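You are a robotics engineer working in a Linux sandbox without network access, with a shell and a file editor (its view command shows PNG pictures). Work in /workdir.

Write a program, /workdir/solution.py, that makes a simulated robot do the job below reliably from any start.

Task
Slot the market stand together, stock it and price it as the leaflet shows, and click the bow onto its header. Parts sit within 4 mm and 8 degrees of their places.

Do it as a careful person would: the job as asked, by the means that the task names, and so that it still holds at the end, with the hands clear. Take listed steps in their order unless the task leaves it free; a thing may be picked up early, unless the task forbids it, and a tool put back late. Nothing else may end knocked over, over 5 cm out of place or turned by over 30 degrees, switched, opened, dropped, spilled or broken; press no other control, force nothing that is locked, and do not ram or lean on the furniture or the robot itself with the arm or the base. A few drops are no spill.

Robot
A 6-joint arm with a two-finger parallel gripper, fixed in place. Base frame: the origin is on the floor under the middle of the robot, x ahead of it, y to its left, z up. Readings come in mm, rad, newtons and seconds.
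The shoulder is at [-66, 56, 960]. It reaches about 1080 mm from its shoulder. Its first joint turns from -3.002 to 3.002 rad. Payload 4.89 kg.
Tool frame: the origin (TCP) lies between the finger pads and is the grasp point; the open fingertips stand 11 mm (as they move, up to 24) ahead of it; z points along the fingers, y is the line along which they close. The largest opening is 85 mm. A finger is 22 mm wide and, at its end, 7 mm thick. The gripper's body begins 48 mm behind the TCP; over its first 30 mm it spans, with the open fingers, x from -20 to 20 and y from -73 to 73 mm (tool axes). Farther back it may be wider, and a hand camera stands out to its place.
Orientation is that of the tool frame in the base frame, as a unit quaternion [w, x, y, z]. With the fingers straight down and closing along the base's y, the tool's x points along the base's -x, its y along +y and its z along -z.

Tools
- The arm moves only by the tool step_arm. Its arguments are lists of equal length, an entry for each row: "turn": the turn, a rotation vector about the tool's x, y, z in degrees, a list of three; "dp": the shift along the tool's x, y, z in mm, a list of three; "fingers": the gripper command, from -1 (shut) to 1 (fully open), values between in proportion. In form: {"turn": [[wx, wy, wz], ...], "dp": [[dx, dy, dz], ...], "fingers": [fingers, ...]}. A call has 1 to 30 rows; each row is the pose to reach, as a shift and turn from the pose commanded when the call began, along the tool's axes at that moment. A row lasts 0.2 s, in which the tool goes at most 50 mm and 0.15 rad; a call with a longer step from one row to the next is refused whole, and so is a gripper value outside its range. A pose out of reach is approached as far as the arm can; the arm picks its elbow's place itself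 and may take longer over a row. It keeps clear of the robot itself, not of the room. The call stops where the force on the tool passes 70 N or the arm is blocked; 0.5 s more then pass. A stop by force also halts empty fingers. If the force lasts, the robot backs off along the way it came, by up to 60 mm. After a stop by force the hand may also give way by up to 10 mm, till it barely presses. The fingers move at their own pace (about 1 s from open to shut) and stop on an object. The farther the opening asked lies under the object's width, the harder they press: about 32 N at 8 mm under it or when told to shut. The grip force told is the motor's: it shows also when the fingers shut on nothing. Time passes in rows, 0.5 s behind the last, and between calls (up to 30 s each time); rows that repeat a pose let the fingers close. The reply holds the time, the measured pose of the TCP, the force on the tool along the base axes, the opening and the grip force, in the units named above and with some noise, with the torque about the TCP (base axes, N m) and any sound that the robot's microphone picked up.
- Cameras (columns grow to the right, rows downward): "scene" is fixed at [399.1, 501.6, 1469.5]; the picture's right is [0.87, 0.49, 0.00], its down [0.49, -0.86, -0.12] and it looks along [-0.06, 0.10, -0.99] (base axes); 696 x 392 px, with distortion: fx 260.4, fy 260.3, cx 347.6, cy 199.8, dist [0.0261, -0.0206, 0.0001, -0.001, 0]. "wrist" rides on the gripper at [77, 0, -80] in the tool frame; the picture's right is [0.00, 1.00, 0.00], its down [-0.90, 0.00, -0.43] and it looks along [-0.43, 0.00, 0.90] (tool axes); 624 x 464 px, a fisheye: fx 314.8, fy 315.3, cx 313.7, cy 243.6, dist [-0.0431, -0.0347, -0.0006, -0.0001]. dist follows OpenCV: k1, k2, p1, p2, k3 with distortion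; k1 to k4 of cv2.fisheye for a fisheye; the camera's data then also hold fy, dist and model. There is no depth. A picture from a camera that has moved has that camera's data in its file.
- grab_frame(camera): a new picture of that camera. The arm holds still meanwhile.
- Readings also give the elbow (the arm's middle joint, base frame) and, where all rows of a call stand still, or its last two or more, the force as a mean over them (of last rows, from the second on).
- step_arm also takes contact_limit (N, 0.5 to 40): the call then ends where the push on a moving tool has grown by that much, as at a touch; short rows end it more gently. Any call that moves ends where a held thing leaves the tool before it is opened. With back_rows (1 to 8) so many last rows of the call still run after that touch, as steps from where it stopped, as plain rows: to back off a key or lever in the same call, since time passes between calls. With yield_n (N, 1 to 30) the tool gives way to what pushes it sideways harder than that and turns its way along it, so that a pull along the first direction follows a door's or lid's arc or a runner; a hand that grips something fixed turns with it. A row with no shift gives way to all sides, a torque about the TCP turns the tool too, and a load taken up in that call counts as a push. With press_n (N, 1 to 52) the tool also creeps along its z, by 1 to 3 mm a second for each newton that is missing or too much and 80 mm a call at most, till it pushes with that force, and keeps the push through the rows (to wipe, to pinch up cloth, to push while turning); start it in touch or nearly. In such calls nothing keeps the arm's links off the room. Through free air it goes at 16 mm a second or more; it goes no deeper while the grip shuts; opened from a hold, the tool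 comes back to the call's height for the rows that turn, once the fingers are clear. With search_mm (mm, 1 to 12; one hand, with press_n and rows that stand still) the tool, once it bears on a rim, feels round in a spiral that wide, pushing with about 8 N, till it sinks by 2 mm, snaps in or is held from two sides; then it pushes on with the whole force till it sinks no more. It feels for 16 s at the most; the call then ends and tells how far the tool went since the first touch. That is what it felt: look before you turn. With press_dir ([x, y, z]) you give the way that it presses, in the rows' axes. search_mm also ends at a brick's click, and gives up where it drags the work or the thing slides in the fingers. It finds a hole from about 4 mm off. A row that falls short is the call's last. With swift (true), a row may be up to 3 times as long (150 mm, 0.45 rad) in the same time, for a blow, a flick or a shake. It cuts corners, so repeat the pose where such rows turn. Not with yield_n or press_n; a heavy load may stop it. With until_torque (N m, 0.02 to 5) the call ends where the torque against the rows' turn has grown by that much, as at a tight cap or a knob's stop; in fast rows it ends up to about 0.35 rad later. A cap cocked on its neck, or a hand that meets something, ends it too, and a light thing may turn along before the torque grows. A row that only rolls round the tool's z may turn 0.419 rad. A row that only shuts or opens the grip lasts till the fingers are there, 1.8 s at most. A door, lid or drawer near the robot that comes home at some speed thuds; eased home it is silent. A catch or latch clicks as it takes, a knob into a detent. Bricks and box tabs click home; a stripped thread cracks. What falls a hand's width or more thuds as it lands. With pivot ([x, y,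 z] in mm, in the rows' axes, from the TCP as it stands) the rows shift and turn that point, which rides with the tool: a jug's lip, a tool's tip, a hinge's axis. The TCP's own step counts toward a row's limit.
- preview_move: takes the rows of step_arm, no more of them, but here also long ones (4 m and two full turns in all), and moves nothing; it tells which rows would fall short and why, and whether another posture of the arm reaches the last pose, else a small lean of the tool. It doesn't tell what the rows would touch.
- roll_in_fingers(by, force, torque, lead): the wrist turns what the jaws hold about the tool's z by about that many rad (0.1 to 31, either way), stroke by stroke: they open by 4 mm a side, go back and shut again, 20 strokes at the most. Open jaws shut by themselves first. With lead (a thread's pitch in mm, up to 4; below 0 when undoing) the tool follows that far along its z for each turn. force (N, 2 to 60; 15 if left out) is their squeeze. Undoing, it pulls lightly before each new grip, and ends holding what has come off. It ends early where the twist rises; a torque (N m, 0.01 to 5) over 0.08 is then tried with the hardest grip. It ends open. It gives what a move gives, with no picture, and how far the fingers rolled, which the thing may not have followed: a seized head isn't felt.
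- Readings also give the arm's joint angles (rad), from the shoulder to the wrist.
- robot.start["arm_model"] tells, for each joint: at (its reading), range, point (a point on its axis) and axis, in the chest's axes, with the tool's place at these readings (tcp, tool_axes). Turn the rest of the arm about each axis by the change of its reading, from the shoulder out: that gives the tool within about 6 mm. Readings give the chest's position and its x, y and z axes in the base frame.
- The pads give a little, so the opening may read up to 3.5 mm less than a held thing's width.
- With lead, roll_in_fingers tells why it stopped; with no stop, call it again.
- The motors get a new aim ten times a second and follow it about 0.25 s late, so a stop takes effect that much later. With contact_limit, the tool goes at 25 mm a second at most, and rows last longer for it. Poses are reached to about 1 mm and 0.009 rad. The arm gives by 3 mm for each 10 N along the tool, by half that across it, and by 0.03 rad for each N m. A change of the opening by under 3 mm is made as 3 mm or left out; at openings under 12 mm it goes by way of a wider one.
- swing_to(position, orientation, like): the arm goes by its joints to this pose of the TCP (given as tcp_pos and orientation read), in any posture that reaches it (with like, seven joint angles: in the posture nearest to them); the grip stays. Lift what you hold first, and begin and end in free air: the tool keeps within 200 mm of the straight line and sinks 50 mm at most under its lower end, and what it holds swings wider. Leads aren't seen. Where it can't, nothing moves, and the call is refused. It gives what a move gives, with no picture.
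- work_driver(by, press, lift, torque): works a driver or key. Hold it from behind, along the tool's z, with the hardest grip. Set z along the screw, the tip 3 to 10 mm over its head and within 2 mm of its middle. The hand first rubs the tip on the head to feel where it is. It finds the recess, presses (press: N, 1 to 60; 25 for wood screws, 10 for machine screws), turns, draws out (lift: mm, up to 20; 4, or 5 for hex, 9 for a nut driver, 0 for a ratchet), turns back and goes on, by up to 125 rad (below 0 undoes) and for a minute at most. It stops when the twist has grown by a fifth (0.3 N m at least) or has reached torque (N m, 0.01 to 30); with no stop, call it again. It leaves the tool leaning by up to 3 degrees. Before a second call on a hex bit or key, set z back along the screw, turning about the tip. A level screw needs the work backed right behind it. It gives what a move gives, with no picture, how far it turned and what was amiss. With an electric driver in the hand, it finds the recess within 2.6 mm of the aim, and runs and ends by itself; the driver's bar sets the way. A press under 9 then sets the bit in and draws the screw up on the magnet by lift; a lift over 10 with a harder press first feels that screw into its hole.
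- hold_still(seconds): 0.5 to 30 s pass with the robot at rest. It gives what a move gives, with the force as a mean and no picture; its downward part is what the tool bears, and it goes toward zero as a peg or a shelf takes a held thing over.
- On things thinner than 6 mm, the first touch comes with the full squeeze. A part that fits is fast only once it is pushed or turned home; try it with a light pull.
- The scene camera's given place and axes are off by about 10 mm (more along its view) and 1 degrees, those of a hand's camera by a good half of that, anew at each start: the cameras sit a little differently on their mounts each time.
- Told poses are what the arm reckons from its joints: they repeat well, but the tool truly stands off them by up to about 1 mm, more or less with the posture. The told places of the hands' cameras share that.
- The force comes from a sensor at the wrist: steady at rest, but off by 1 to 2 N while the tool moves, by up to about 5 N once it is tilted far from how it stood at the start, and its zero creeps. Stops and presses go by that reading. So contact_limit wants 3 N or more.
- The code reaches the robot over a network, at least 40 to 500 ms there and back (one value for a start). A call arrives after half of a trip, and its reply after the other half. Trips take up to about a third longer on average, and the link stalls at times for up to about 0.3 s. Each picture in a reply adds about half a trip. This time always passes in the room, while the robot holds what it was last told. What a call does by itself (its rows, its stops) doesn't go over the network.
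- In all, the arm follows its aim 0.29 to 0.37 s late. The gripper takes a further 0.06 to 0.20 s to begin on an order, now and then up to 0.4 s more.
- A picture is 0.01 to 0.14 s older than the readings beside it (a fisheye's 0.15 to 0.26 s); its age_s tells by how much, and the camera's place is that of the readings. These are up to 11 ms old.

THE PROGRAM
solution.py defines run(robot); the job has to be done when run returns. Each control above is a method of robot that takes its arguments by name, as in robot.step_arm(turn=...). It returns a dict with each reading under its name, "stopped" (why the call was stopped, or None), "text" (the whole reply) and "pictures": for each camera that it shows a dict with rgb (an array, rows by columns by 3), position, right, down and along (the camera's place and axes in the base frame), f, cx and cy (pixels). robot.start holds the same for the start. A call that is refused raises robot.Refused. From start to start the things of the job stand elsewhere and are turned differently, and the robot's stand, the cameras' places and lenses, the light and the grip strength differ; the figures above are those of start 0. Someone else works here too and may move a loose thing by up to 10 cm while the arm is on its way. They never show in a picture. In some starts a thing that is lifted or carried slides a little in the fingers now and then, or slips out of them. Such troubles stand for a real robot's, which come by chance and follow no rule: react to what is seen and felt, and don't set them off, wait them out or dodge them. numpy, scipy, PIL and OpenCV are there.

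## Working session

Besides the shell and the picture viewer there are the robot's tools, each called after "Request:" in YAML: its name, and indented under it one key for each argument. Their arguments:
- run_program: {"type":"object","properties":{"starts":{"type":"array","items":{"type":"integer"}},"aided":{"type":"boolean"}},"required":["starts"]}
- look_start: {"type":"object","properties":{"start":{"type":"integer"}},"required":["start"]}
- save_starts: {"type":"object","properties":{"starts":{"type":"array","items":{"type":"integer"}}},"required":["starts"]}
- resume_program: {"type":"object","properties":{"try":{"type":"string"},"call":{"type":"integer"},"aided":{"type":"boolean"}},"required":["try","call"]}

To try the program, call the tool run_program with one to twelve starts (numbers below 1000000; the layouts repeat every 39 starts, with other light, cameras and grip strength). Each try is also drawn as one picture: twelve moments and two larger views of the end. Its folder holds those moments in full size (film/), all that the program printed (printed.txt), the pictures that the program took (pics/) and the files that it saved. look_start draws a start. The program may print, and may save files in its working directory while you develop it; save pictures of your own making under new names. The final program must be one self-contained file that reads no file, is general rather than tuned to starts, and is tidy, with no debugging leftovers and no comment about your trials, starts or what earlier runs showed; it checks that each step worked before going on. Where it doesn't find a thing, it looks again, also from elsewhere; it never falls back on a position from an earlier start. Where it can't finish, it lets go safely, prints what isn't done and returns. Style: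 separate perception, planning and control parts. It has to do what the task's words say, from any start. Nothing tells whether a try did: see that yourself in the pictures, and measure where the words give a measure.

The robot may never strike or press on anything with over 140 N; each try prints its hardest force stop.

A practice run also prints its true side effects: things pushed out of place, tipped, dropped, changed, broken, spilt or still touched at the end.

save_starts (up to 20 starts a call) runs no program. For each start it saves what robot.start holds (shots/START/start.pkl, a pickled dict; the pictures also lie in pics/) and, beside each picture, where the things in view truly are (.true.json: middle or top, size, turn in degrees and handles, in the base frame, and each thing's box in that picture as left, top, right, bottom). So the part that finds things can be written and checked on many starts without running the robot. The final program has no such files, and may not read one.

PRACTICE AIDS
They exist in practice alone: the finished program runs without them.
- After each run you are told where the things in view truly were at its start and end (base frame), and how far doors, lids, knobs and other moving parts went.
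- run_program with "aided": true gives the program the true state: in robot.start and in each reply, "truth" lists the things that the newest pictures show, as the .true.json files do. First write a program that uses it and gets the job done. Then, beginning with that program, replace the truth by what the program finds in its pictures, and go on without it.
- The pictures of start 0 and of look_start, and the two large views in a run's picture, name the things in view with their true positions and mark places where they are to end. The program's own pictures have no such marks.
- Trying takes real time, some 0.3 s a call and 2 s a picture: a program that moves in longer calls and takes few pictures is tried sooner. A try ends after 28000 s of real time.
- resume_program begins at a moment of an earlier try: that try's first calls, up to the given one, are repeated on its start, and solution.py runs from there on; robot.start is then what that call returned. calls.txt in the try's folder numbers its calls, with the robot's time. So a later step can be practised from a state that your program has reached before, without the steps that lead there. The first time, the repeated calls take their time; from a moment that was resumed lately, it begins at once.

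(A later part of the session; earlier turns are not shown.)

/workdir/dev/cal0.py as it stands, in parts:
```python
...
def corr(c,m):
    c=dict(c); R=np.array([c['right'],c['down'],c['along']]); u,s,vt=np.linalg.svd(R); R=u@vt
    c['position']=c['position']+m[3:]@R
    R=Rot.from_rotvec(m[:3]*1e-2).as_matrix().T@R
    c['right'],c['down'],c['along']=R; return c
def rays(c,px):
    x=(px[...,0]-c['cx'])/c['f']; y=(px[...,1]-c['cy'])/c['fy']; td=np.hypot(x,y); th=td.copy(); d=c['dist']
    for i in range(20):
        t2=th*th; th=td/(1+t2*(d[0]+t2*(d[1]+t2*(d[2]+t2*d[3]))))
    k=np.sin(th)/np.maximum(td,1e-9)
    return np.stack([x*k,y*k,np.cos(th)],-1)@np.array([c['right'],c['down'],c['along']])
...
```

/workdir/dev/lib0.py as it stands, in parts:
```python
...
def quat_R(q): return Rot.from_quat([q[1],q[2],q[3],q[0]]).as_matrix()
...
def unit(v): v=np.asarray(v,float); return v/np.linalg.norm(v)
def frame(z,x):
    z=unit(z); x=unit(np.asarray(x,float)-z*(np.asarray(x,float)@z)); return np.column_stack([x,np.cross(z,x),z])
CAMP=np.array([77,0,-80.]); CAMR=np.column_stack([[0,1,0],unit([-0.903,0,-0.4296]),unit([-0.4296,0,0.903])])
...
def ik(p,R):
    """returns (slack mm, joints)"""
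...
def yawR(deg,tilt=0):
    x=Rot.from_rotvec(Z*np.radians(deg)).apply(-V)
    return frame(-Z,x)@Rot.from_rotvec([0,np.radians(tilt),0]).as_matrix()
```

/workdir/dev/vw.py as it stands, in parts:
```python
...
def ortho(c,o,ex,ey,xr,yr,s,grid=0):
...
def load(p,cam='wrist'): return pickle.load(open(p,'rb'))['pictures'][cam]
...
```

```bash
cd /workdir; cat > dev/lib1.py <<'EOF'
import re
class Arm:
    def __init__(s,robot):
        s.r=robot; s.take(robot.start); s.w=s.last['grip_width']
    def take(s,r):
        s.last=r; s.p=np.array(r['tcp_pos'],float); s.R=quat_R(r['orientation']); return r
    def rows(s,poses,w=None,**kw):
        if w is not None: s.w=w
        turn=[np.degrees(Rot.from_matrix(s.R.T@R).as_rotvec()).tolist() for p,R in poses]
        dp=[(s.R.T@(p-s.p)).tolist() for p,R in poses]
        r=s.take(s.r.step_arm(turn=turn,dp=dp,fingers=[float(np.clip(s.w/42.5-1,-1,1))]*len(poses),**kw))
        if 'out of reach' in r['text']: print(r['text']); raise RuntimeError('short')
        return r
    def move(s,p,R=None,w=None,step=45,**kw):
        if R is None: R=s.R
        p=np.array(p,float)
        while True:
            rv=Rot.from_matrix(s.R.T@R).as_rotvec()
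            n=max(1,math.ceil(np.linalg.norm(p-s.p)/step),math.ceil(np.linalg.norm(rv)/0.14))
            r=s.rows([(s.p+(p-s.p)*k/n,s.R@Rot.from_rotvec(rv*k/n).as_matrix()) for k in range(1,min(n,30)+1)],w,**kw)
            if n<=30 or r['stopped']: return r
    def settle(s,p,R,n=3,verbose=False):
        for i in range(n):
            s.move(p,R); e=(s.p-p,Rot.from_matrix(s.R@R.T).as_rotvec())
            if verbose: print('  settle',e[0].round(1),e[1].round(4))
    def grip(s,w,n=1,**kw): return s.rows([(s.p,s.R)]*n,w,**kw)
    def show(s,tag,o=np.zeros(3)):
        r=s.last; T=np.array([U,V,Z])
        ex=[l for l in r['text'].split('\n') if not re.match('time|tcp_pos|orient|wrist_force|moment|grip_w|finger_f|joint|elbow|chest',l)]
        print(tag,'t',r['time'],'p',(T@(s.p-o)).round(1),'F',(T@r['wrist_force']).round(1),'M',(T@r['moment']).round(2),'w',r['grip_width'],r['finger_force'],ex)
    def cam_pose(s,eye,target,up=-Z):
        a=unit(np.array(target)-eye); d=unit(-up+a*(up@a)); C=np.column_stack([np.cross(d,a),d,a])
        R=C@CAMR.T
        return eye-R@CAMP,R
    def grab(s,name,cam='wrist'):
        r=s.r.grab_frame(camera=cam); r['pose']=(s.p,s.R,s.last['grip_width']); pickle.dump(r,open(name+'.pkl','wb')); return r
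B=np.array([398,661,0.]); H=np.array([733,564,0.])
def PB(u,v,z): return B+U*u+V*v+Z*z
def PH(u,v,z): return H+U*u+V*v+Z*z
EOF
cat > dev/e1.py <<'EOF'
def run(robot):
    a=Arm(robot); R=yawR(0)
    a.move([a.p[0],a.p[1],1100])
    for k,(u0,u1) in enumerate(((-128.5,-112),(-92,112))):
        a.move(PH(u0,-172,1050),R,w=20)
        a.settle(PH(u0,-172,920),R,4,True); a.grab('pre%d'%k)
        a.move(PH(u0,-172,856),R,contact_limit=6); a.show('down',H)
        a.settle(PH(u0,-172,856),R,2,True)
        a.grip(0); a.show('grip',H); a.grip(0,3); a.show('grip',H)
        a.move(a.p+Z*5,step=2); a.show('lift5',H)
        a.move(a.p+Z*25,step=5); a.show('lift',H); a.grip(0,3); a.show('hold',H); a.grab('held%d'%k)
        a.move(PH(u0,-172,1000))
        if k==0:
            c=robot.start['pictures']['scene']
            a.move(PB(0,-100,1100),R)
            a.move(c['position']+c['along']*260,frame(V,U)); a.grip(0,3); a.show('flat'); a.grab('flat','scene'); a.grab('flatw')
            a.move(PB(0,-100,1100),R)
        a.move(PB(u1,0,1000),R)
        a.settle(PB(u1,0,778+88+10),R,3,True); a.grab('above%d'%k)
        a.move(PB(u1,0,778+88-20),R,step=4,contact_limit=6); a.show('insert',B); a.grip(0,3); a.show('hold',B)
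        a.grab('in%d'%k)
        a.grip(20); a.show('open',B); a.move(a.p+Z*150); a.grab('after%d'%k)
EOF
cat dev/lib0.py dev/lib1.py dev/e1.py > solution.py
```

```text
(no output)
```

Request:
run_program:
  starts: [16]
  aided: true

```text
start 16: the program ran to its end; ended at 76 s after 61 calls; force stops 0; side effects: none; picture: runs/009_start16/film.png
truly, at the start (base frame, mm): plywood stand base middle [398.0, 661.0, 769.0], turned -45.0 degrees; stepped side middle [522.0, 534.0, 884.0], turned -45.0 degrees; stepped side middle [548.0, 508.0, 884.0], turned -45.0 degrees; pink header board middle [733.0, 564.0, 799.0], turned -45.0 degrees; teal name strip middle [713.0, 543.0, 781.0], turned -45.0 degrees; white stand shelf middle [133.0, 808.0, 783.0], turned -44.0 degrees; pink bath fizzer middle [597.0, 396.0, 790.0], turned -45.0 degrees; blue bath fizzer middle [641.0, 352.0, 790.0], turned -45.0 degrees; yellow bath fizzer middle [553.0, 440.0, 790.0], turned -45.0 degrees; yellow price card middle [550.0, 364.0, 792.0], turned -45.0 degrees; white stand shelf middle [192.0, 869.0, 783.0], turned -44.0 degrees; green votive candle middle [687.0, 399.0, 793.0], turned -45.0 degrees; orange votive candle middle [600.0, 486.0, 793.0], turned -45.0 degrees; purple votive candle middle [643.0, 443.0, 793.0], turned -45.0 degrees; green price card middle [591.0, 323.0, 792.0], turned -45.0 degrees; white stand shelf middle [251.0, 930.0, 783.0], turned -44.0 degrees
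truly, at the end (base frame, mm): plywood stand base middle [398.0, 661.0, 769.0], turned -45.0 degrees; stepped side middle [318.0, 740.0, 883.0], turned -45.0 degrees; stepped side middle [477.0, 581.0, 883.0], turned -45.0 degrees; pink header board middle [733.0, 564.0, 799.0], turned -45.0 degrees; teal name strip middle [713.0, 543.0, 781.0], turned -45.0 degrees; white stand shelf middle [133.0, 808.0, 783.0], turned -44.0 degrees; pink bath fizzer middle [597.0, 396.0, 790.0], turned -45.0 degrees; blue bath fizzer middle [641.0, 352.0, 790.0], turned -45.0 degrees; yellow bath fizzer middle [553.0, 440.0, 790.0], turned -45.0 degrees; yellow price card middle [550.0, 364.0, 792.0], turned -45.0 degrees; white stand shelf middle [192.0, 869.0, 783.0], turned -44.0 degrees; green votive candle middle [687.0, 399.0, 793.0], turned -45.0 degrees; orange votive candle middle [600.0, 487.0, 793.0], turned -45.0 degrees; purple votive candle middle [643.0, 443.0, 793.0], turned -45.0 degrees; green price card middle [591.0, 323.0, 792.0], turned -45.0 degrees; white stand shelf middle [251.0, 930.0, 783.0], turned -44.0 degrees
.01] w 6.1 26.9 ['mean force: [0.0, 0.37, -1.04]']
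flat t 28.1 p [-178.   732.9 1209.9] F [-2.4 -0.1  2.2] M [-0.41 -0.03 -0.32] w 6.1 27.1 ['mean force: [-1.7, 1.7, 2.43]']
  settle [ 0.4 -0.4 -0.1] [-0.0059 -0.0068 -0.0014]
  settle [0.5 0.3 0.3] [-0.0008  0.0018  0.0068]
  settle [-0.4 -0.5  0. ] [-0.0008  0.0018 -0.0014]
insert t 38.5 p [-1.119e+02 -3.000e-01  8.632e+02] F [-0.3 -0.3 -0.6] M [-0.07 -0.07 -0.01] w 6.1 27.0 ["stopped in row 6: the force on the tool changed by as much as was asked; the commanded pose now lies on the row's line, as far along as the tool got"]
hold t 39.8 p [-1.119e+02 -4.000e-01  8.633e+02] F [-0.3 -0.3 -0.6] M [-0.06 -0.06 -0.01] w 6.1 26.7 ['mean force: [-0.39, 0.01, -0.68]']
open t 41.2 p [-1.119e+02  5.000e-01  8.634e+02] F [-0.3 -0.4  0.4] M [ 0.06 -0.03  0.01] w 20.1 0.0 ['mean force: [-0.44, -0.31, 0.18]']
  settle [ 0.7 -0.2 -0.1] [ 0.0018  0.0008 -0.0014]
  settle [ 0.7 -0.2  0. ] [ 0.0018  0.0008 -0.0014]
  settle [-0.2  0.4 -0.1] [ 0.      0.     -0.0014]
  settle [-0.2  0.4 -0.2] [0.0018 0.0008 0.0076]
down t 54.0 p [ -91.8 -172.5  856. ] F [0.7 0.3 0.3] M [-0.04  0.11  0.01] w 20.1 0.1 []
  settle [ 0.4  0.3 -0.2] [ 0.0018  0.0008 -0.0014]
  settle [-0.2 -0.9 -0.1] [ 0.0018  0.0008 -0.0014]
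grip t 57.0 p [ -91.5 -172.8  855.9] F [-0.2  0.2  0.3] M [ 0.04 -0.03  0.  ] w 6.1 27.3 ['mean force: [-0.09, 0.18, 0.32]']
grip t 58.2 p [ -91.4 -172.7  855.9] F [ 0.  -0.1  0.7] M [0.   0.   0.02] w 6.1 26.7 ['mean force: [-0.23, -0.02, 0.37]']
lift5 t 59.5 p [ -91.8 -173.   860.3] F [-0.4 -0.8 -0.2] M [ 0.08 -0.04  0.01] w 6.1 26.8 []
lift t 61.1 p [ -91.6 -172.5  886.2] F [-0.6  0.2 -0.8] M [-0.06 -0.08  0.  ] w 6.1 27.2 []
hold t 62.4 p [ -91.6 -172.4  886.1] F [-0.8  0.4 -0.9] M [-0.08 -0.09  0.  ] w 6.1 27.0 ['mean force: [-0.24, 0.69, -0.99]']
  settle [ 0.1 -0.   1.1] [ 0.      0.     -0.0014]
  settle [-0.1  0.1 -0.2] [-0.0008  0.0018  0.0068]
  settle [ 0.2 -0.   0.6] [-0.0017 -0.0115 -0.0014]
insert t 71.5 p [ 1.119e+02 -1.000e-01  8.639e+02] F [-0.1 -0.6 -0.2] M [-0.08  0.    0.  ] w 6.1 27.3 ["stopped in row 5: the force on the tool changed by as much as was asked; the commanded pose now lies on the row's line, as far along as the tool got"]
hold t 72.8 p [ 1.119e+02 -1.000e-01  8.639e+02] F [-0.5 -0.5 -0.4] M [-0.06 -0.04  0.01] w 6.1 26.8 ['mean force: [-0.43, 0.01, -0.46]']
open t 74.1 p [ 1.119e+02 -1.000e-01  8.641e+02] F [0.4 0.4 0.4] M [-0.06  0.06  0.01] w 20.1 0.0 ['mean force: [0.36, -0.02, 0.09]']
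```

```bash
cd /workdir; head -14 runs/009_start16/printed.txt; python3 -c "
import sys; sys.path.insert(0,'dev')
from cal0 import *
m=np.load('dev/m16.npy'); d='runs/009_start16/'
r=pickle.load(open(d+'flat.pkl','rb')); p,R,w=r['pose']
a=ortho(r['pictures']['scene'],p,-R[:,0],-R[:,2],(-130,130),(-110,160),3,10)
b=cv2.resize(np.vstack([cv2.rotate(load(d+n+'.pkl')['rgb'][:,:,::-1],cv2.ROTATE_180) for n in ('above0','after1')]),(1090,1620))[:,:]
b=cv2.resize(b,(545,810))
c=ortho(corr(load(d+'after1.pkl'),m),np.array([733,564,780.]),U,V,(-160,-40),(-290,-20),3,10)
cv2.imwrite('view/a.png',np.hstack([a,b,c]))
"
```

```text
  settle [ 0.3 -0.2 -0.2] [ 0.0003  0.0045 -0.0014]
  settle [-0.4  0.6 -0.1] [ 0.0078 -0.0032 -0.0014]
  settle [ 0.3 -0.   0. ] [0.0003 0.0045 0.0068]
  settle [ 0.2 -0.   0. ] [-0.0055 -0.0023 -0.0014]
down t 11.6 p [-128.3 -171.6  856.3] F [ 0.3 -0.1  0.6] M [0.02 0.05 0.01] w 20.9 0.0 []
  settle [-0.3 -0.1 -0.7] [ 0.0078 -0.0032 -0.0014]
  settle [-0.4 -0.3  0.5] [ 0.0011  0.0026 -0.0014]
grip t 14.6 p [-128.3 -172.5  856.4] F [1.5 0.5 0.5] M [-0.11 -0.02  0.03] w 6.1 26.8 ['mean force: [0.83, -0.18, 0.5]']
grip t 15.9 p [-128.3 -172.5  856.4] F [1.2 0.4 0.4] M [-0.09 -0.09  0.03] w 6.1 27.0 ['mean force: [1.23, -0.68, 0.55]']
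lift5 t 17.2 p [-128.2 -171.5  860.9] F [0.1 0.7 0.1] M [-0.15 -0.13  0.02] w 6.1 27.3 []
lift t 18.8 p [-128.4 -172.1  886.4] F [-0.4  0.1 -1. ] M [-0.04 -0.06  0.  ] w 6.1 26.9 []
hold t 20.1 p [-128.4 -172.   886.3] F [-0.4 -0.1 -1.2] M [-0.02 -0.06 -0.01] w 6.1 26.9 ['mean force: [0.0, 0.37, -1.04]']
flat t 28.1 p [-178.   732.9 1209.9] F [-2.4 -0.1  2.2] M [-0.41 -0.03 -0.32] w 6.1 27.1 ['mean force: [-1.7, 1.7, 2.43]']
  settle [ 0.4 -0.4 -0.1] [-0.0059 -0.0068 -0.0014]
```

View /workdir/view/a.png

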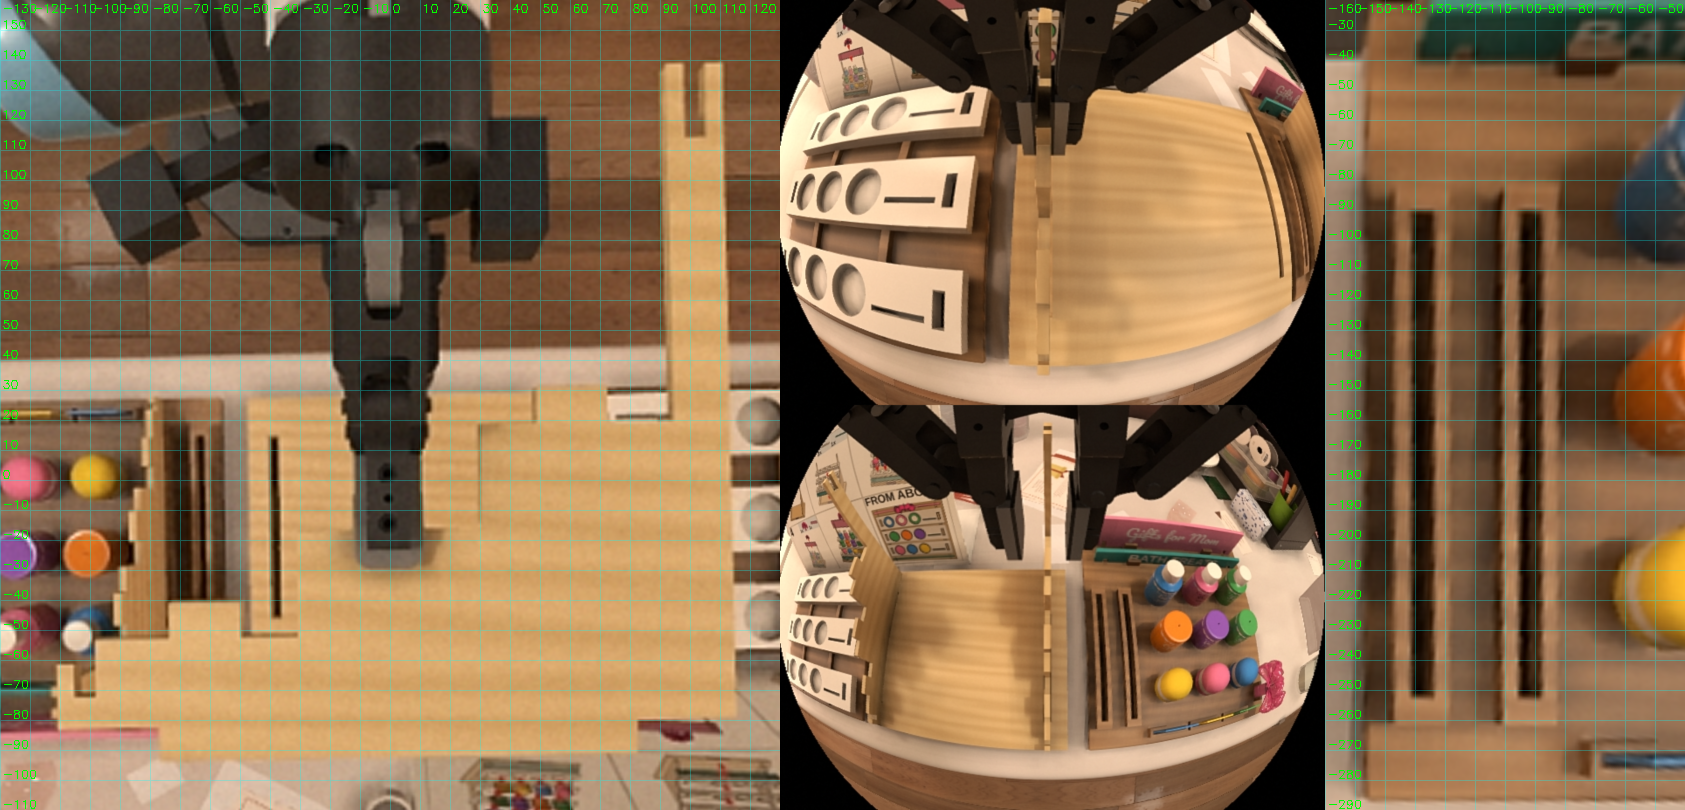

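```bash
cd /workdir; cat > dev/lib1.py <<'EOF'
import re
class Arm:
    def __init__(s,robot):
        s.r=robot; s.take(robot.start); s.w=s.last['grip_width']; s.cp,s.cR=s.p,s.R
    def take(s,r):
        s.last=r; s.p=np.array(r['tcp_pos'],float); s.R=quat_R(r['orientation']); return r
    def rows(s,poses,w=None,**kw):
        if w is not None: s.w=w
        turn=[np.degrees(Rot.from_matrix(s.cR.T@R).as_rotvec()).tolist() for p,R in poses]
        dp=[(s.cR.T@(p-s.cp)).tolist() for p,R in poses]
        r=s.take(s.r.step_arm(turn=turn,dp=dp,fingers=[float(np.clip(s.w/42.5-1,-1,1))]*len(poses),**kw))
        if 'out of reach' in r['text']: print(r['text']); raise RuntimeError('short')
        if r['stopped'] or 'press_n' in kw: s.cp,s.cR=s.p,s.R
        else:
            p,R=poses[-1]; s.cp=p+0.2*(s.p-p); s.cR=R@Rot.from_rotvec(0.2*Rot.from_matrix(R.T@s.R).as_rotvec()).as_matrix()
        return r
    def move(s,p,R=None,w=None,step=45,**kw):
        if R is None: R=s.cR
        p=np.array(p,float)
        while True:
            rv=Rot.from_matrix(s.cR.T@R).as_rotvec()
            n=max(1,math.ceil(np.linalg.norm(p-s.cp)/step),math.ceil(np.linalg.norm(rv)/0.14))
            r=s.rows([(s.cp+(p-s.cp)*k/n,s.cR@Rot.from_rotvec(rv*k/n).as_matrix()) for k in range(1,min(n,30)+1)],w,**kw)
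            if n<=30 or r['stopped']: return r
    def grip(s,w,n=1,**kw): return s.rows([(s.cp,s.cR)]*n,w,**kw)
    def show(s,tag,o=np.zeros(3)):
        r=s.last; T=np.array([U,V,Z]); np.set_printoptions(suppress=True)
        ex=[l[:150] for l in r['text'].split('\n') if not re.match('time|tcp_pos|orient|wrist_force|moment|grip_w|finger_f|joint|elbow|chest|mean f',l)]
        ex=['CONTACT' if 'changed by as much' in l else l for l in ex]
        print(tag,'p',(T@(s.p-o)).round(1),'F',(T@r.get('mean force',r['wrist_force'])).round(1),'M',(T@r['moment']).round(2),'w',r['grip_width'],r['finger_force'],ex or '')
    def cam_pose(s,eye,target,up=-Z):
        a=unit(np.array(target)-eye); d=unit(-up+a*(up@a)); C=np.column_stack([np.cross(d,a),d,a])
        R=C@CAMR.T
        return eye-R@CAMP,R
    def grab(s,name,cam='wrist'):
        r=s.r.grab_frame(camera=cam); r['pose']=(s.p,s.R,s.last['grip_width']); pickle.dump(r,open(name+'.pkl','wb')); return r
B=np.array([398,661,0.]); H=np.array([733,564,0.])
def PB(u,v,z): return B+U*u+V*v+Z*z
def PH(u,v,z): return H+U*u+V*v+Z*z
def rot(axis,deg): return Rot.from_rotvec(np.asarray(axis)*np.radians(deg)).as_matrix()
def tr(r,name): return [(t['centre'],t['yaw'],t['tilt']) for t in r['truth'] if name in t['name']]
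EOF
cat > dev/e1.py <<'EOF'
def run(robot):
    a=Arm(robot); R=yawR(90)
    a.move(a.p+Z*40)
    a.move(PH(-9,-60,1050),R,w=14)
    # plain descent onto the strip
    a.move(PH(-9,-29,860),R); a.move(PH(-9,-29,796),R,contact_limit=3,step=4); a.show('strip lean0',H); print(tr(a.grab('st0'),'header'))
    a.move(PH(-9,-29,860),R)
    for name,v,top,depth in (('strip',-29,794,12),('header',0,830,20)):
      for lean in (8,15):
        R=rot(U,lean)@yawR(90); tip=PH(-9,v,top-depth/2)+R[:,2]*depth/2; p=tip-24*R[:,2]
        a.move(p-R[:,2]*40,R,w=16); a.move(p,R,contact_limit=3,step=4); a.show('%s lean %d'%(name,lean),H)
        a.grip(0); a.show(' grip',H); r=a.grab('%s%d'%(name,lean)); print(tr(r,'header'),tr(r,'strip'),tr(r,'orange'))
        a.grip(16); a.show(' open',H); a.move(p-R[:,2]*40,R); a.move(PH(-9,v,900))
    # probe the bow
    a.move(PH(0,-200,950),yawR(0),w=50)
    bow=PH(124,-251,768)
    a.move(bow+Z*130,yawR(0)); a.move(bow+Z*36,contact_limit=3,step=5); a.show('bow open',bow); a.grab('bow0')
    for z in (36,50,65,80):
        a.move(bow+Z*z); a.grip(0); a.show('bow z%d'%z,bow); a.grab('bowg%d'%z); a.grip(50)
    a.move(bow+Z*130,w=50); a.grip(0); a.move(bow+Z*40,contact_limit=3,step=4); a.show('bow top',bow); a.move(bow+Z*130)
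EOF
cat dev/lib0.py dev/lib1.py dev/e1.py > solution.py
```

```text
(no output)
```

Request:
resume_program:
  try: "runs/009_start16"
  call: 60
  aided: true

```text
start 16: the program ran to its end; ended at 150 s after 58 calls; force stops 0; side effects: none; picture: runs/010_start16/film.png
truly, at the start (base frame, mm): plywood stand base middle [398.0, 661.0, 769.0], turned -45.0 degrees; stepped side middle [522.0, 534.0, 884.0], turned -45.0 degrees; stepped side middle [548.0, 508.0, 884.0], turned -45.0 degrees; pink header board middle [733.0, 564.0, 799.0], turned -45.0 degrees; teal name strip middle [713.0, 543.0, 781.0], turned -45.0 degrees; white stand shelf middle [133.0, 808.0, 783.0], turned -44.0 degrees; pink bath fizzer middle [597.0, 396.0, 790.0], turned -45.0 degrees; blue bath fizzer middle [641.0, 352.0, 790.0], turned -45.0 degrees; yellow bath fizzer middle [553.0, 440.0, 790.0], turned -45.0 degrees; yellow price card middle [550.0, 364.0, 792.0], turned -45.0 degrees; white stand shelf middle [192.0, 869.0, 783.0], turned -44.0 degrees; green votive candle middle [687.0, 399.0, 793.0], turned -45.0 degrees; orange votive candle middle [600.0, 486.0, 793.0], turned -45.0 degrees; purple votive candle middle [643.0, 443.0, 793.0], turned -45.0 degrees; green price card middle [591.0, 323.0, 792.0], turned -45.0 degrees; white stand shelf middle [251.0, 930.0, 783.0], turned -44.0 degrees
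truly, at the end (base frame, mm): plywood stand base middle [398.0, 661.0, 769.0], turned -45.0 degrees; stepped side middle [318.0, 740.0, 883.0], turned -45.0 degrees; stepped side middle [477.0, 581.0, 883.0], turned -45.0 degrees; pink header board middle [734.0, 564.0, 799.0], turned -45.0 degrees; teal name strip middle [715.0, 545.0, 781.0], turned -45.0 degrees; white stand shelf middle [133.0, 808.0, 783.0], turned -44.0 degrees; pink bath fizzer middle [599.0, 398.0, 790.0], turned -45.0 degrees; blue bath fizzer middle [643.0, 354.0, 790.0], turned -45.0 degrees; yellow bath fizzer middle [555.0, 442.0, 790.0], turned -45.0 degrees; yellow price card middle [553.0, 366.0, 792.0], turned -45.0 degrees; white stand shelf middle [192.0, 869.0, 783.0], turned -44.0 degrees; green votive candle middle [690.0, 401.0, 793.0], turned -45.0 degrees; orange votive candle middle [602.0, 489.0, 793.0], turned -45.0 degrees; purple votive candle middle [646.0, 445.0, 793.0], turned -45.0 degrees; green price card middle [593.0, 326.0, 792.0], turned -45.0 degrees; white stand shelf middle [251.0, 930.0, 783.0], turned -44.0 degrees
strip lean0 p [ -9.  -28.6 814.4] F [-0.9 -0.4  0.9] M [ 0.04 -0.14  0.01] w 14.1 0.3 ['CONTACT']
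[([733.0, 564.0, 799.0], -45.0, 0)]
strip lean 8 p [ -9.  -31.3 806. ] F [-0.4  0.1  0.7] M [-0.02 -0.04  0.01] w 16.7 0.0 
 grip p [ -9.3 -32.2 805.7] F [-0.6 -2.1  0.5] M [-0.17 -0.1  -0.01] w 6.5 27.1 
[([734.0, 564.0, 799.0], -45.0, 0)] [([713.0, 543.0, 781.0], -45.0, 5)] [([600.0, 487.0, 793.0], -45.0, 0)]
 open p [ -9.3 -32.4 805.8] F [-0.7 -0.2  0.2] M [-0.04 -0.04  0.01] w 16.0 0.0 
strip lean 15 p [ -8.8 -33.3 805.6] F [-0.6 -0.3  0.4] M [ 0.04 -0.08  0.  ] w 16.0 0.1 
 grip p [ -8.6 -34.2 805.9] F [-0.3 -2.3  0.9] M [-0.18 -0.04  0.01] w 7.6 27.3 
[([734.0, 564.0, 799.0], -45.0, 0)] [([713.0, 543.0, 781.0], -45.0, 5)] [([600.0, 487.0, 793.0], -45.0, 0)]
 open p [ -8.6 -34.3 805.8] F [-0.2 -0.7  0.7] M [-0.04 -0.01  0.03] w 16.3 0.0 
header lean 8 p [ -9.3  -1.7 834.4] F [-0.1 -0.6  0.7] M [ 0.06 -0.01  0.02] w 16.3 0.1 
 grip p [ -9.   -2.5 833.2] F [-0.1 -2.2  0.8] M [-0.4  -0.01  0.  ] w 6.5 27.5 
[([734.0, 564.0, 799.0], -45.0, 5)] [([715.0, 545.0, 781.0], -45.0, 0)] [([602.0, 489.0, 793.0], -45.0, 0)]
 open p [ -9.1  -1.8 834. ] F [-0.4 -0.8  0.3] M [ 0.01 -0.06  0.01] w 16.0 0.1 
header lean 15 p [ -9.   -3.5 833.9] F [-0.5  0.6  0.9] M [-0.13 -0.07  0.02] w 16.0 0.1 
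 grip p [ -9.   -4.2 833.9] F [-0.9 -0.8  1.1] M [-0.48 -0.11 -0.12] w 8.7 27.7 
[([734.0, 564.0, 799.0], -45.0, 5)] [([715.0, 545.0, 781.0], -45.0, 0)] [([602.0, 489.0, 793.0], -45.0, 0)]
 open p [ -8.9  -3.4 833.9] F [-1.2 -0.1  0.8] M [-0.08 -0.25 -0.04] w 15.6 0.0 
bow open p [ 0.4  0.3 36. ] F [-0.2 -0.1  1. ] M [ 0.01 -0.02  0.01] w 50.9 0.0 
bow z36 p [-0.3  0.5 36.4] F [-0.  -0.2  1.9] M [-0.02 -0.02  0.04] w 34.6 22.3 
bow z50 p [-0.7 -0.2 49.6] F [-1.1 -0.1 -0.2] M [-0.06  0.16  0.03] w 33.8 25.0 
bow z65 p [ 0.  -0.2 65.1] F [ 0.5 -0.1 -0.1] M [-0.01 -0.02  0.01] w 32.7 27.6 
bow z80 p [ 0.   0.3 80.2] F [ 0.1 -0.  -0.3] M [-0.01  0.05  0.01] w 33.4 27.9 
bow top p [ 0.  -0.2 99.9] F [-0.8 -0.1  0.6] M [-0.  -0.1  0. ] w 0.0 22.5 ['CONTACT']
```

```bash
cd /workdir; cat > dev/reach.py <<'EOF'
exec(open('dev/lib0.py').read())
def rot(axis,deg): return Rot.from_rotvec(np.asarray(axis)*np.radians(deg)).as_matrix()
def fr(t):
    a=np.radians(t['yaw']); X=np.array([np.cos(a),np.sin(a),0]); return np.array(t['centre'][:2]+[0.]),X,np.cross(Z,X)
def tool(X,Y,phi,lean): return rot(X,lean)@rot(Y,phi)@frame(-Z,X)   # phi>0: points toward -X
for s in range(39):
    t=json.load(open(f'shots/{s}/pics/000_scene.true.json'))['things']
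    b,bX,bY=fr([x for x in t if 'base' in x['name']][0]); h,hX,hY=fr([x for x in t if 'header' in x['name']][0])
    def pick(g,phi,lean): R=tool(hX,hY,phi,lean); return ik(h+hX*g+Z*(818+12)-R[:,2]*12,R)[0]
    def place(g,phi,lean): R=tool(bX,bY,phi,lean); return ik(b+bY*103.5+bX*g+Z*(996+3+50)-R[:,2]*12,R)[0]
    def bow(phi,lean): R=tool(bX,bY,phi,lean); return ik(b+bY*103.5+Z*(1024+3+52)-R[:,2]*12,R)[0]
    def bowp(phi): R=tool(hY,-hX,phi,0); return ik(h+hX*124-hY*251+Z*(768+20+52)-R[:,2]*12,R)[0]
    o='%2d b %d h %d |'%(s,b@V,h@V)
    for lp,lq in ((0,0),(5,0),(5,5)):
        m=max((min(pick(g,p,lp),place(g,p,lq)),g,p) for g in range(-80,81,20) for p in range(-30,61,5)); o+=' %4d(g%d,%d)'%m
    o+=' | pick0 %d pick5 %d | place %d %d %d'%(max(pick(g,p,0) for g in (-60,0) for p in range(-45,1,5)),max(pick(g,p,5) for g in (-60,0) for p in range(-45,1,5)),place(0,0,0),place(0,30,0),place(0,55,0))
    o+=' | bow %d,%d'%max((min(bow(p,0),bowp(p)),p) for p in range(0,76,5))
    print(o)
EOF
python3 dev/reach.py | sort -k5 -n | awk 'NR%3==1 || NR>24'
```

```text
17 b 655 h 809 |  120(g-60,20)  129(g-60,30)  142(g-60,20) | pick0 155 pick5 171 | place 111 128 134 | bow 120,45
 1 b 650 h 817 |  129(g-80,35)  140(g-60,40)  149(g-80,35) | pick0 146 pick5 166 | place 92 132 158 | bow 140,50
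 7 b 696 h 852 |   91(g-80,45)  100(g-80,50)  109(g-80,45) | pick0 112 pick5 133 | place 34 79 112 | bow 95,50
37 b 690 h 860 |  104(g-80,45)  117(g-40,45)  121(g-80,45) | pick0 98 pick5 122 | place 31 97 147 | bow 120,50
 9 b 688 h 865 |   89(g-80,40)  101(g-80,45)  108(g-80,40) | pick0 94 pick5 117 | place 34 90 132 | bow 105,45
 2 b 691 h 869 |   74(g-80,40)   87(g-80,45)   94(g-60,35) | pick0 104 pick5 122 | place 38 74 99 | bow 83,50
28 b 696 h 873 |   78(g-80,40)   89(g-60,45)   98(g-80,40) | pick0 86 pick5 109 | place 41 75 99 | bow 83,50
 5 b 753 h 917 |   30(g-80,35)   41(g-60,40)   49(g-80,35) | pick0 54 pick5 72 | place -8 36 68 | bow 45,45
14 b 748 h 919 |   33(g-80,30)   47(g-80,40)   54(g-80,30) | pick0 39 pick5 61 | place 10 46 71 | bow 51,45
18 b 748 h 921 |   28(g-80,20)   42(g-80,30)   50(g-80,20) | pick0 45 pick5 62 | place 20 48 66 | bow 45,45
13 b 741 h 922 |   30(g-80,25)   44(g-80,35)   52(g-60,20) | pick0 44 pick5 63 | place 18 46 63 | bow 46,45
20 b 809 h 952 |  -18(g-60,20)   -9(g-80,30)    3(g-60,20) | pick0 25 pick5 41 | place -26 -7 2 | bow -10,45
27 b 808 h 957 |  -13(g-80,30)   -1(g-80,40)    7(g-80,30) | pick0 3 pick5 22 | place -33 -6 10 | bow -6,45
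19 b 791 h 964 |  -13(g80,-20)    0(g-80,25)    7(g-80,15) | pick0 -6 pick5 12 | place -16 14 34 | bow 11,40
 0 b 801 h 966 |  -15(g80,-25)   -7(g-60,20)    4(g80,-30) | pick0 0 pick5 17 | place -18 7 22 | bow 3,40
10 b 787 h 967 |   -9(g60,-30)   -1(g80,-20)    8(g60,-30) | pick0 0 pick5 16 | place -6 17 32 | bow 9,35
15 b 809 h 967 |  -20(g-80,25)   -7(g-80,35)    1(g-80,25) | pick0 -1 pick5 16 | place -34 -7 9 | bow -6,45
23 b 787 h 967 |  -10(g80,-25)   -2(g-60,25)   10(g80,-25) | pick0 -1 pick5 16 | place -15 3 13 | bow 0,45
33 b 801 h 967 |  -18(g-80,20)   -3(g-80,30)    3(g-80,20) | pick0 -1 pick5 16 | place -27 7 31 | bow 6,40
 8 b 790 h 968 |  -13(g80,-25)   -3(g-80,25)    7(g80,-25) | pick0 -5 pick5 12 | place -16 5 17 | bow 0,40
38 b 801 h 970 |  -21(g80,-20)   -9(g-80,30)    0(g80,-20) | pick0 -3 pick5 13 | place -26 -7 3 | bow -10,45
30 b 805 h 971 |  -16(g-80,35)   -1(g-80,45)    3(g-60,30) | pick0 -16 pick5 6 | place -41 -9 13 | bow -2,50
31 b 838 h 1017 |  -57(g80,-30)  -49(g-80,20)  -38(g60,-25) | pick0 -51 pick5 -34 | place -56 -31 -15 | bow -35,40
```

```bash
cd /workdir; cat > dev/t1.py <<'EOF'
import sys; sys.path.insert(0,'dev')
from cal0 import *
m=np.load('dev/m16.npy'); L=lambda n: corr(load('runs/%s.pkl'%n),m)
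sift=cv2.SIFT_create(contrastThreshold=0.02); bf=cv2.BFMatcher(); pts=[]
for i,j in ((1,2),(2,3),(4,5),(5,6),(3,4),(2,5)):
    a,b=L('005_start16/leaf%d'%i),L('005_start16/leaf%d'%j)
    (k1,d1),(k2,d2)=[sift.detectAndCompute(cv2.cvtColor(c['rgb'],cv2.COLOR_RGB2GRAY),None) for c in (a,b)]
    for x,y in bf.knnMatch(d1,d2,k=2):
        if x.distance<.7*y.distance:
            r1,r2=rays(a,np.array(k1[x.queryIdx].pt)),rays(b,np.array(k2[x.trainIdx].pt))
            t,res,_,_=np.linalg.lstsq(np.column_stack([r1,-r2]),b['position']-a['position'],rcond=None)
            if len(res) and res[0]<.5: pts.append(a['position']+r1*t[0])
P=np.array(pts); Q=np.column_stack([P@U,P@V,P[:,2]]); Q=Q[(Q[:,1]>850)&(Q[:,1]<1000)&(Q[:,2]>790)&(Q[:,2]<1060)&(Q[:,0]<-190)&(Q[:,0]>-560)]
r=least_squares(lambda x: Q[:,1]-x[0]-x[1]*(Q[:,2]-760)-x[2]*(Q[:,0]+400),[880,0,0],loss='cauchy'); print(r.x,len(Q))
x=r.x; o=U*-400+V*x[0]+Z*760
a=ortho(L('005_start16/leaf0'),o,U+V*x[2],Z+V*x[1],(-250,300),(-20,350),1.4,50)
H=np.array([733,564,768.])
b=ortho(L('005_start16/tray1'),H-V*215,U,Z,(-70,130),(-5,70),3.85,10)
c=ortho(L('005_start16/tray1'),H-V*271.5,U,Z,(-90,110),(-10,55),3.85,10)
c2=ortho(L('005_start16/tray4'),H-V*3,U,Z,(-140,140),(-5,70),2.75,10)
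c3=ortho(L('005_start16/tray4'),H-V*32,U,Z,(-140,140),(-5,35),2.75,10)
e=ortho(L('009_start16/after1'),H,U,V,(-170,170),(-350,30),2.4,20)
l=np.vstack([x[:,:770] for x in (a,b,c,c2,c3)])
cv2.imwrite('view/a.png',np.hstack([l,np.pad(e,((0,l.shape[0]-e.shape[0]),(0,0),(0,0)))]))
EOF
python3 dev/t1.py
```

```text
[ 8.79943904e+02  2.63006916e-01 -1.52685155e-02] 268
```

View /workdir/view/a.png

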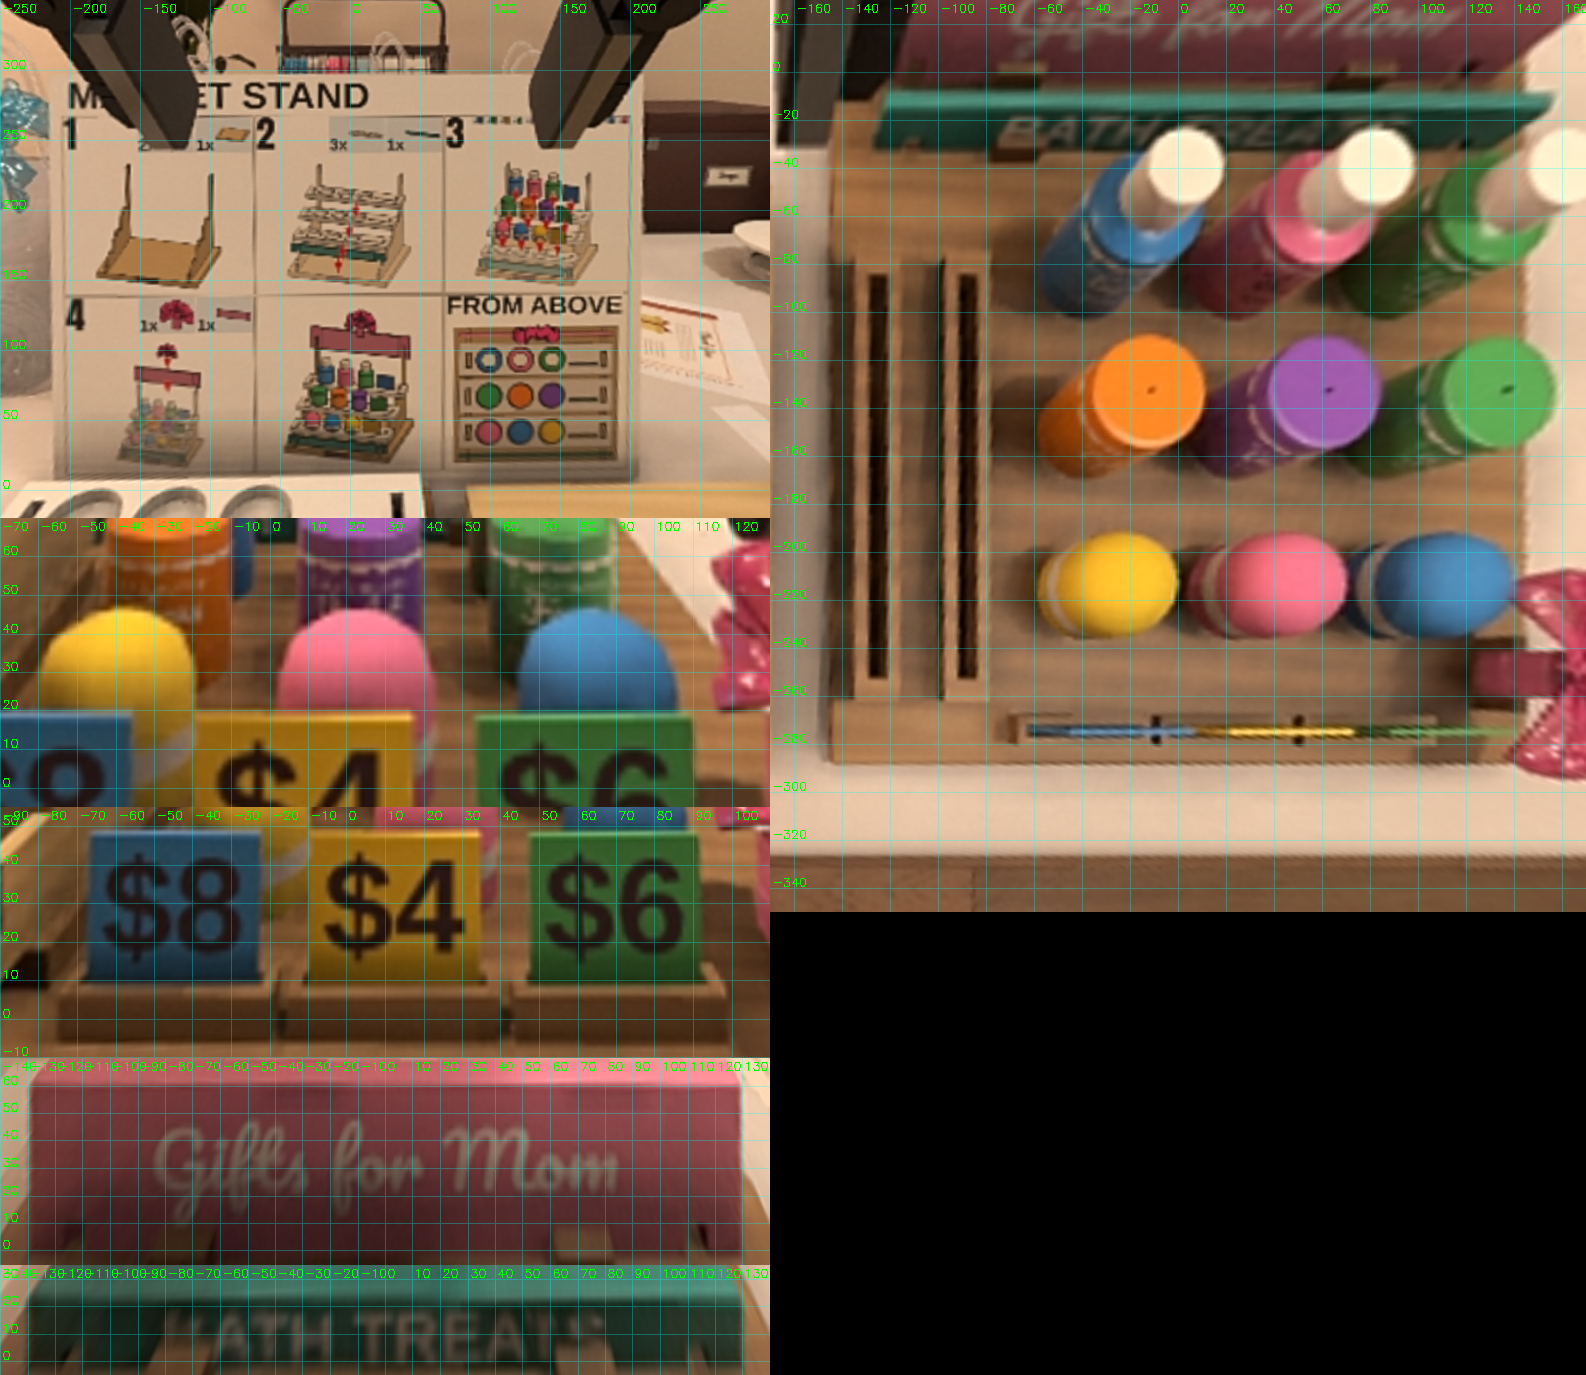

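```bash
cd /workdir; cat > dev/t1.py <<'EOF'
import sys; sys.path.insert(0,'dev')
from cal0 import *
import json
ims=[]
for s in range(39):
    c=pickle.load(open(f'shots/{s}/start.pkl','rb'))['pictures']['scene']
    t=json.load(open(f'shots/{s}/pics/000_scene.true.json'))['things']
    b=np.array([x for x in t if 'base' in x['name']][0]['centre']); b[2]=760
    im=ortho(c,b+V*132,U,Z+V*.263,(-175,45),(-10,170),1.0); cv2.putText(im,str(s),(3,15),0,.5,(0,0,255),1); ims.append(im)
ims.append(ims[0]*0)
cv2.imwrite('view/a.png',np.vstack([np.hstack(ims[i:i+8]) for i in range(0,40,8)]))
EOF
python3 dev/t1.py
```

```text
(no output)
```

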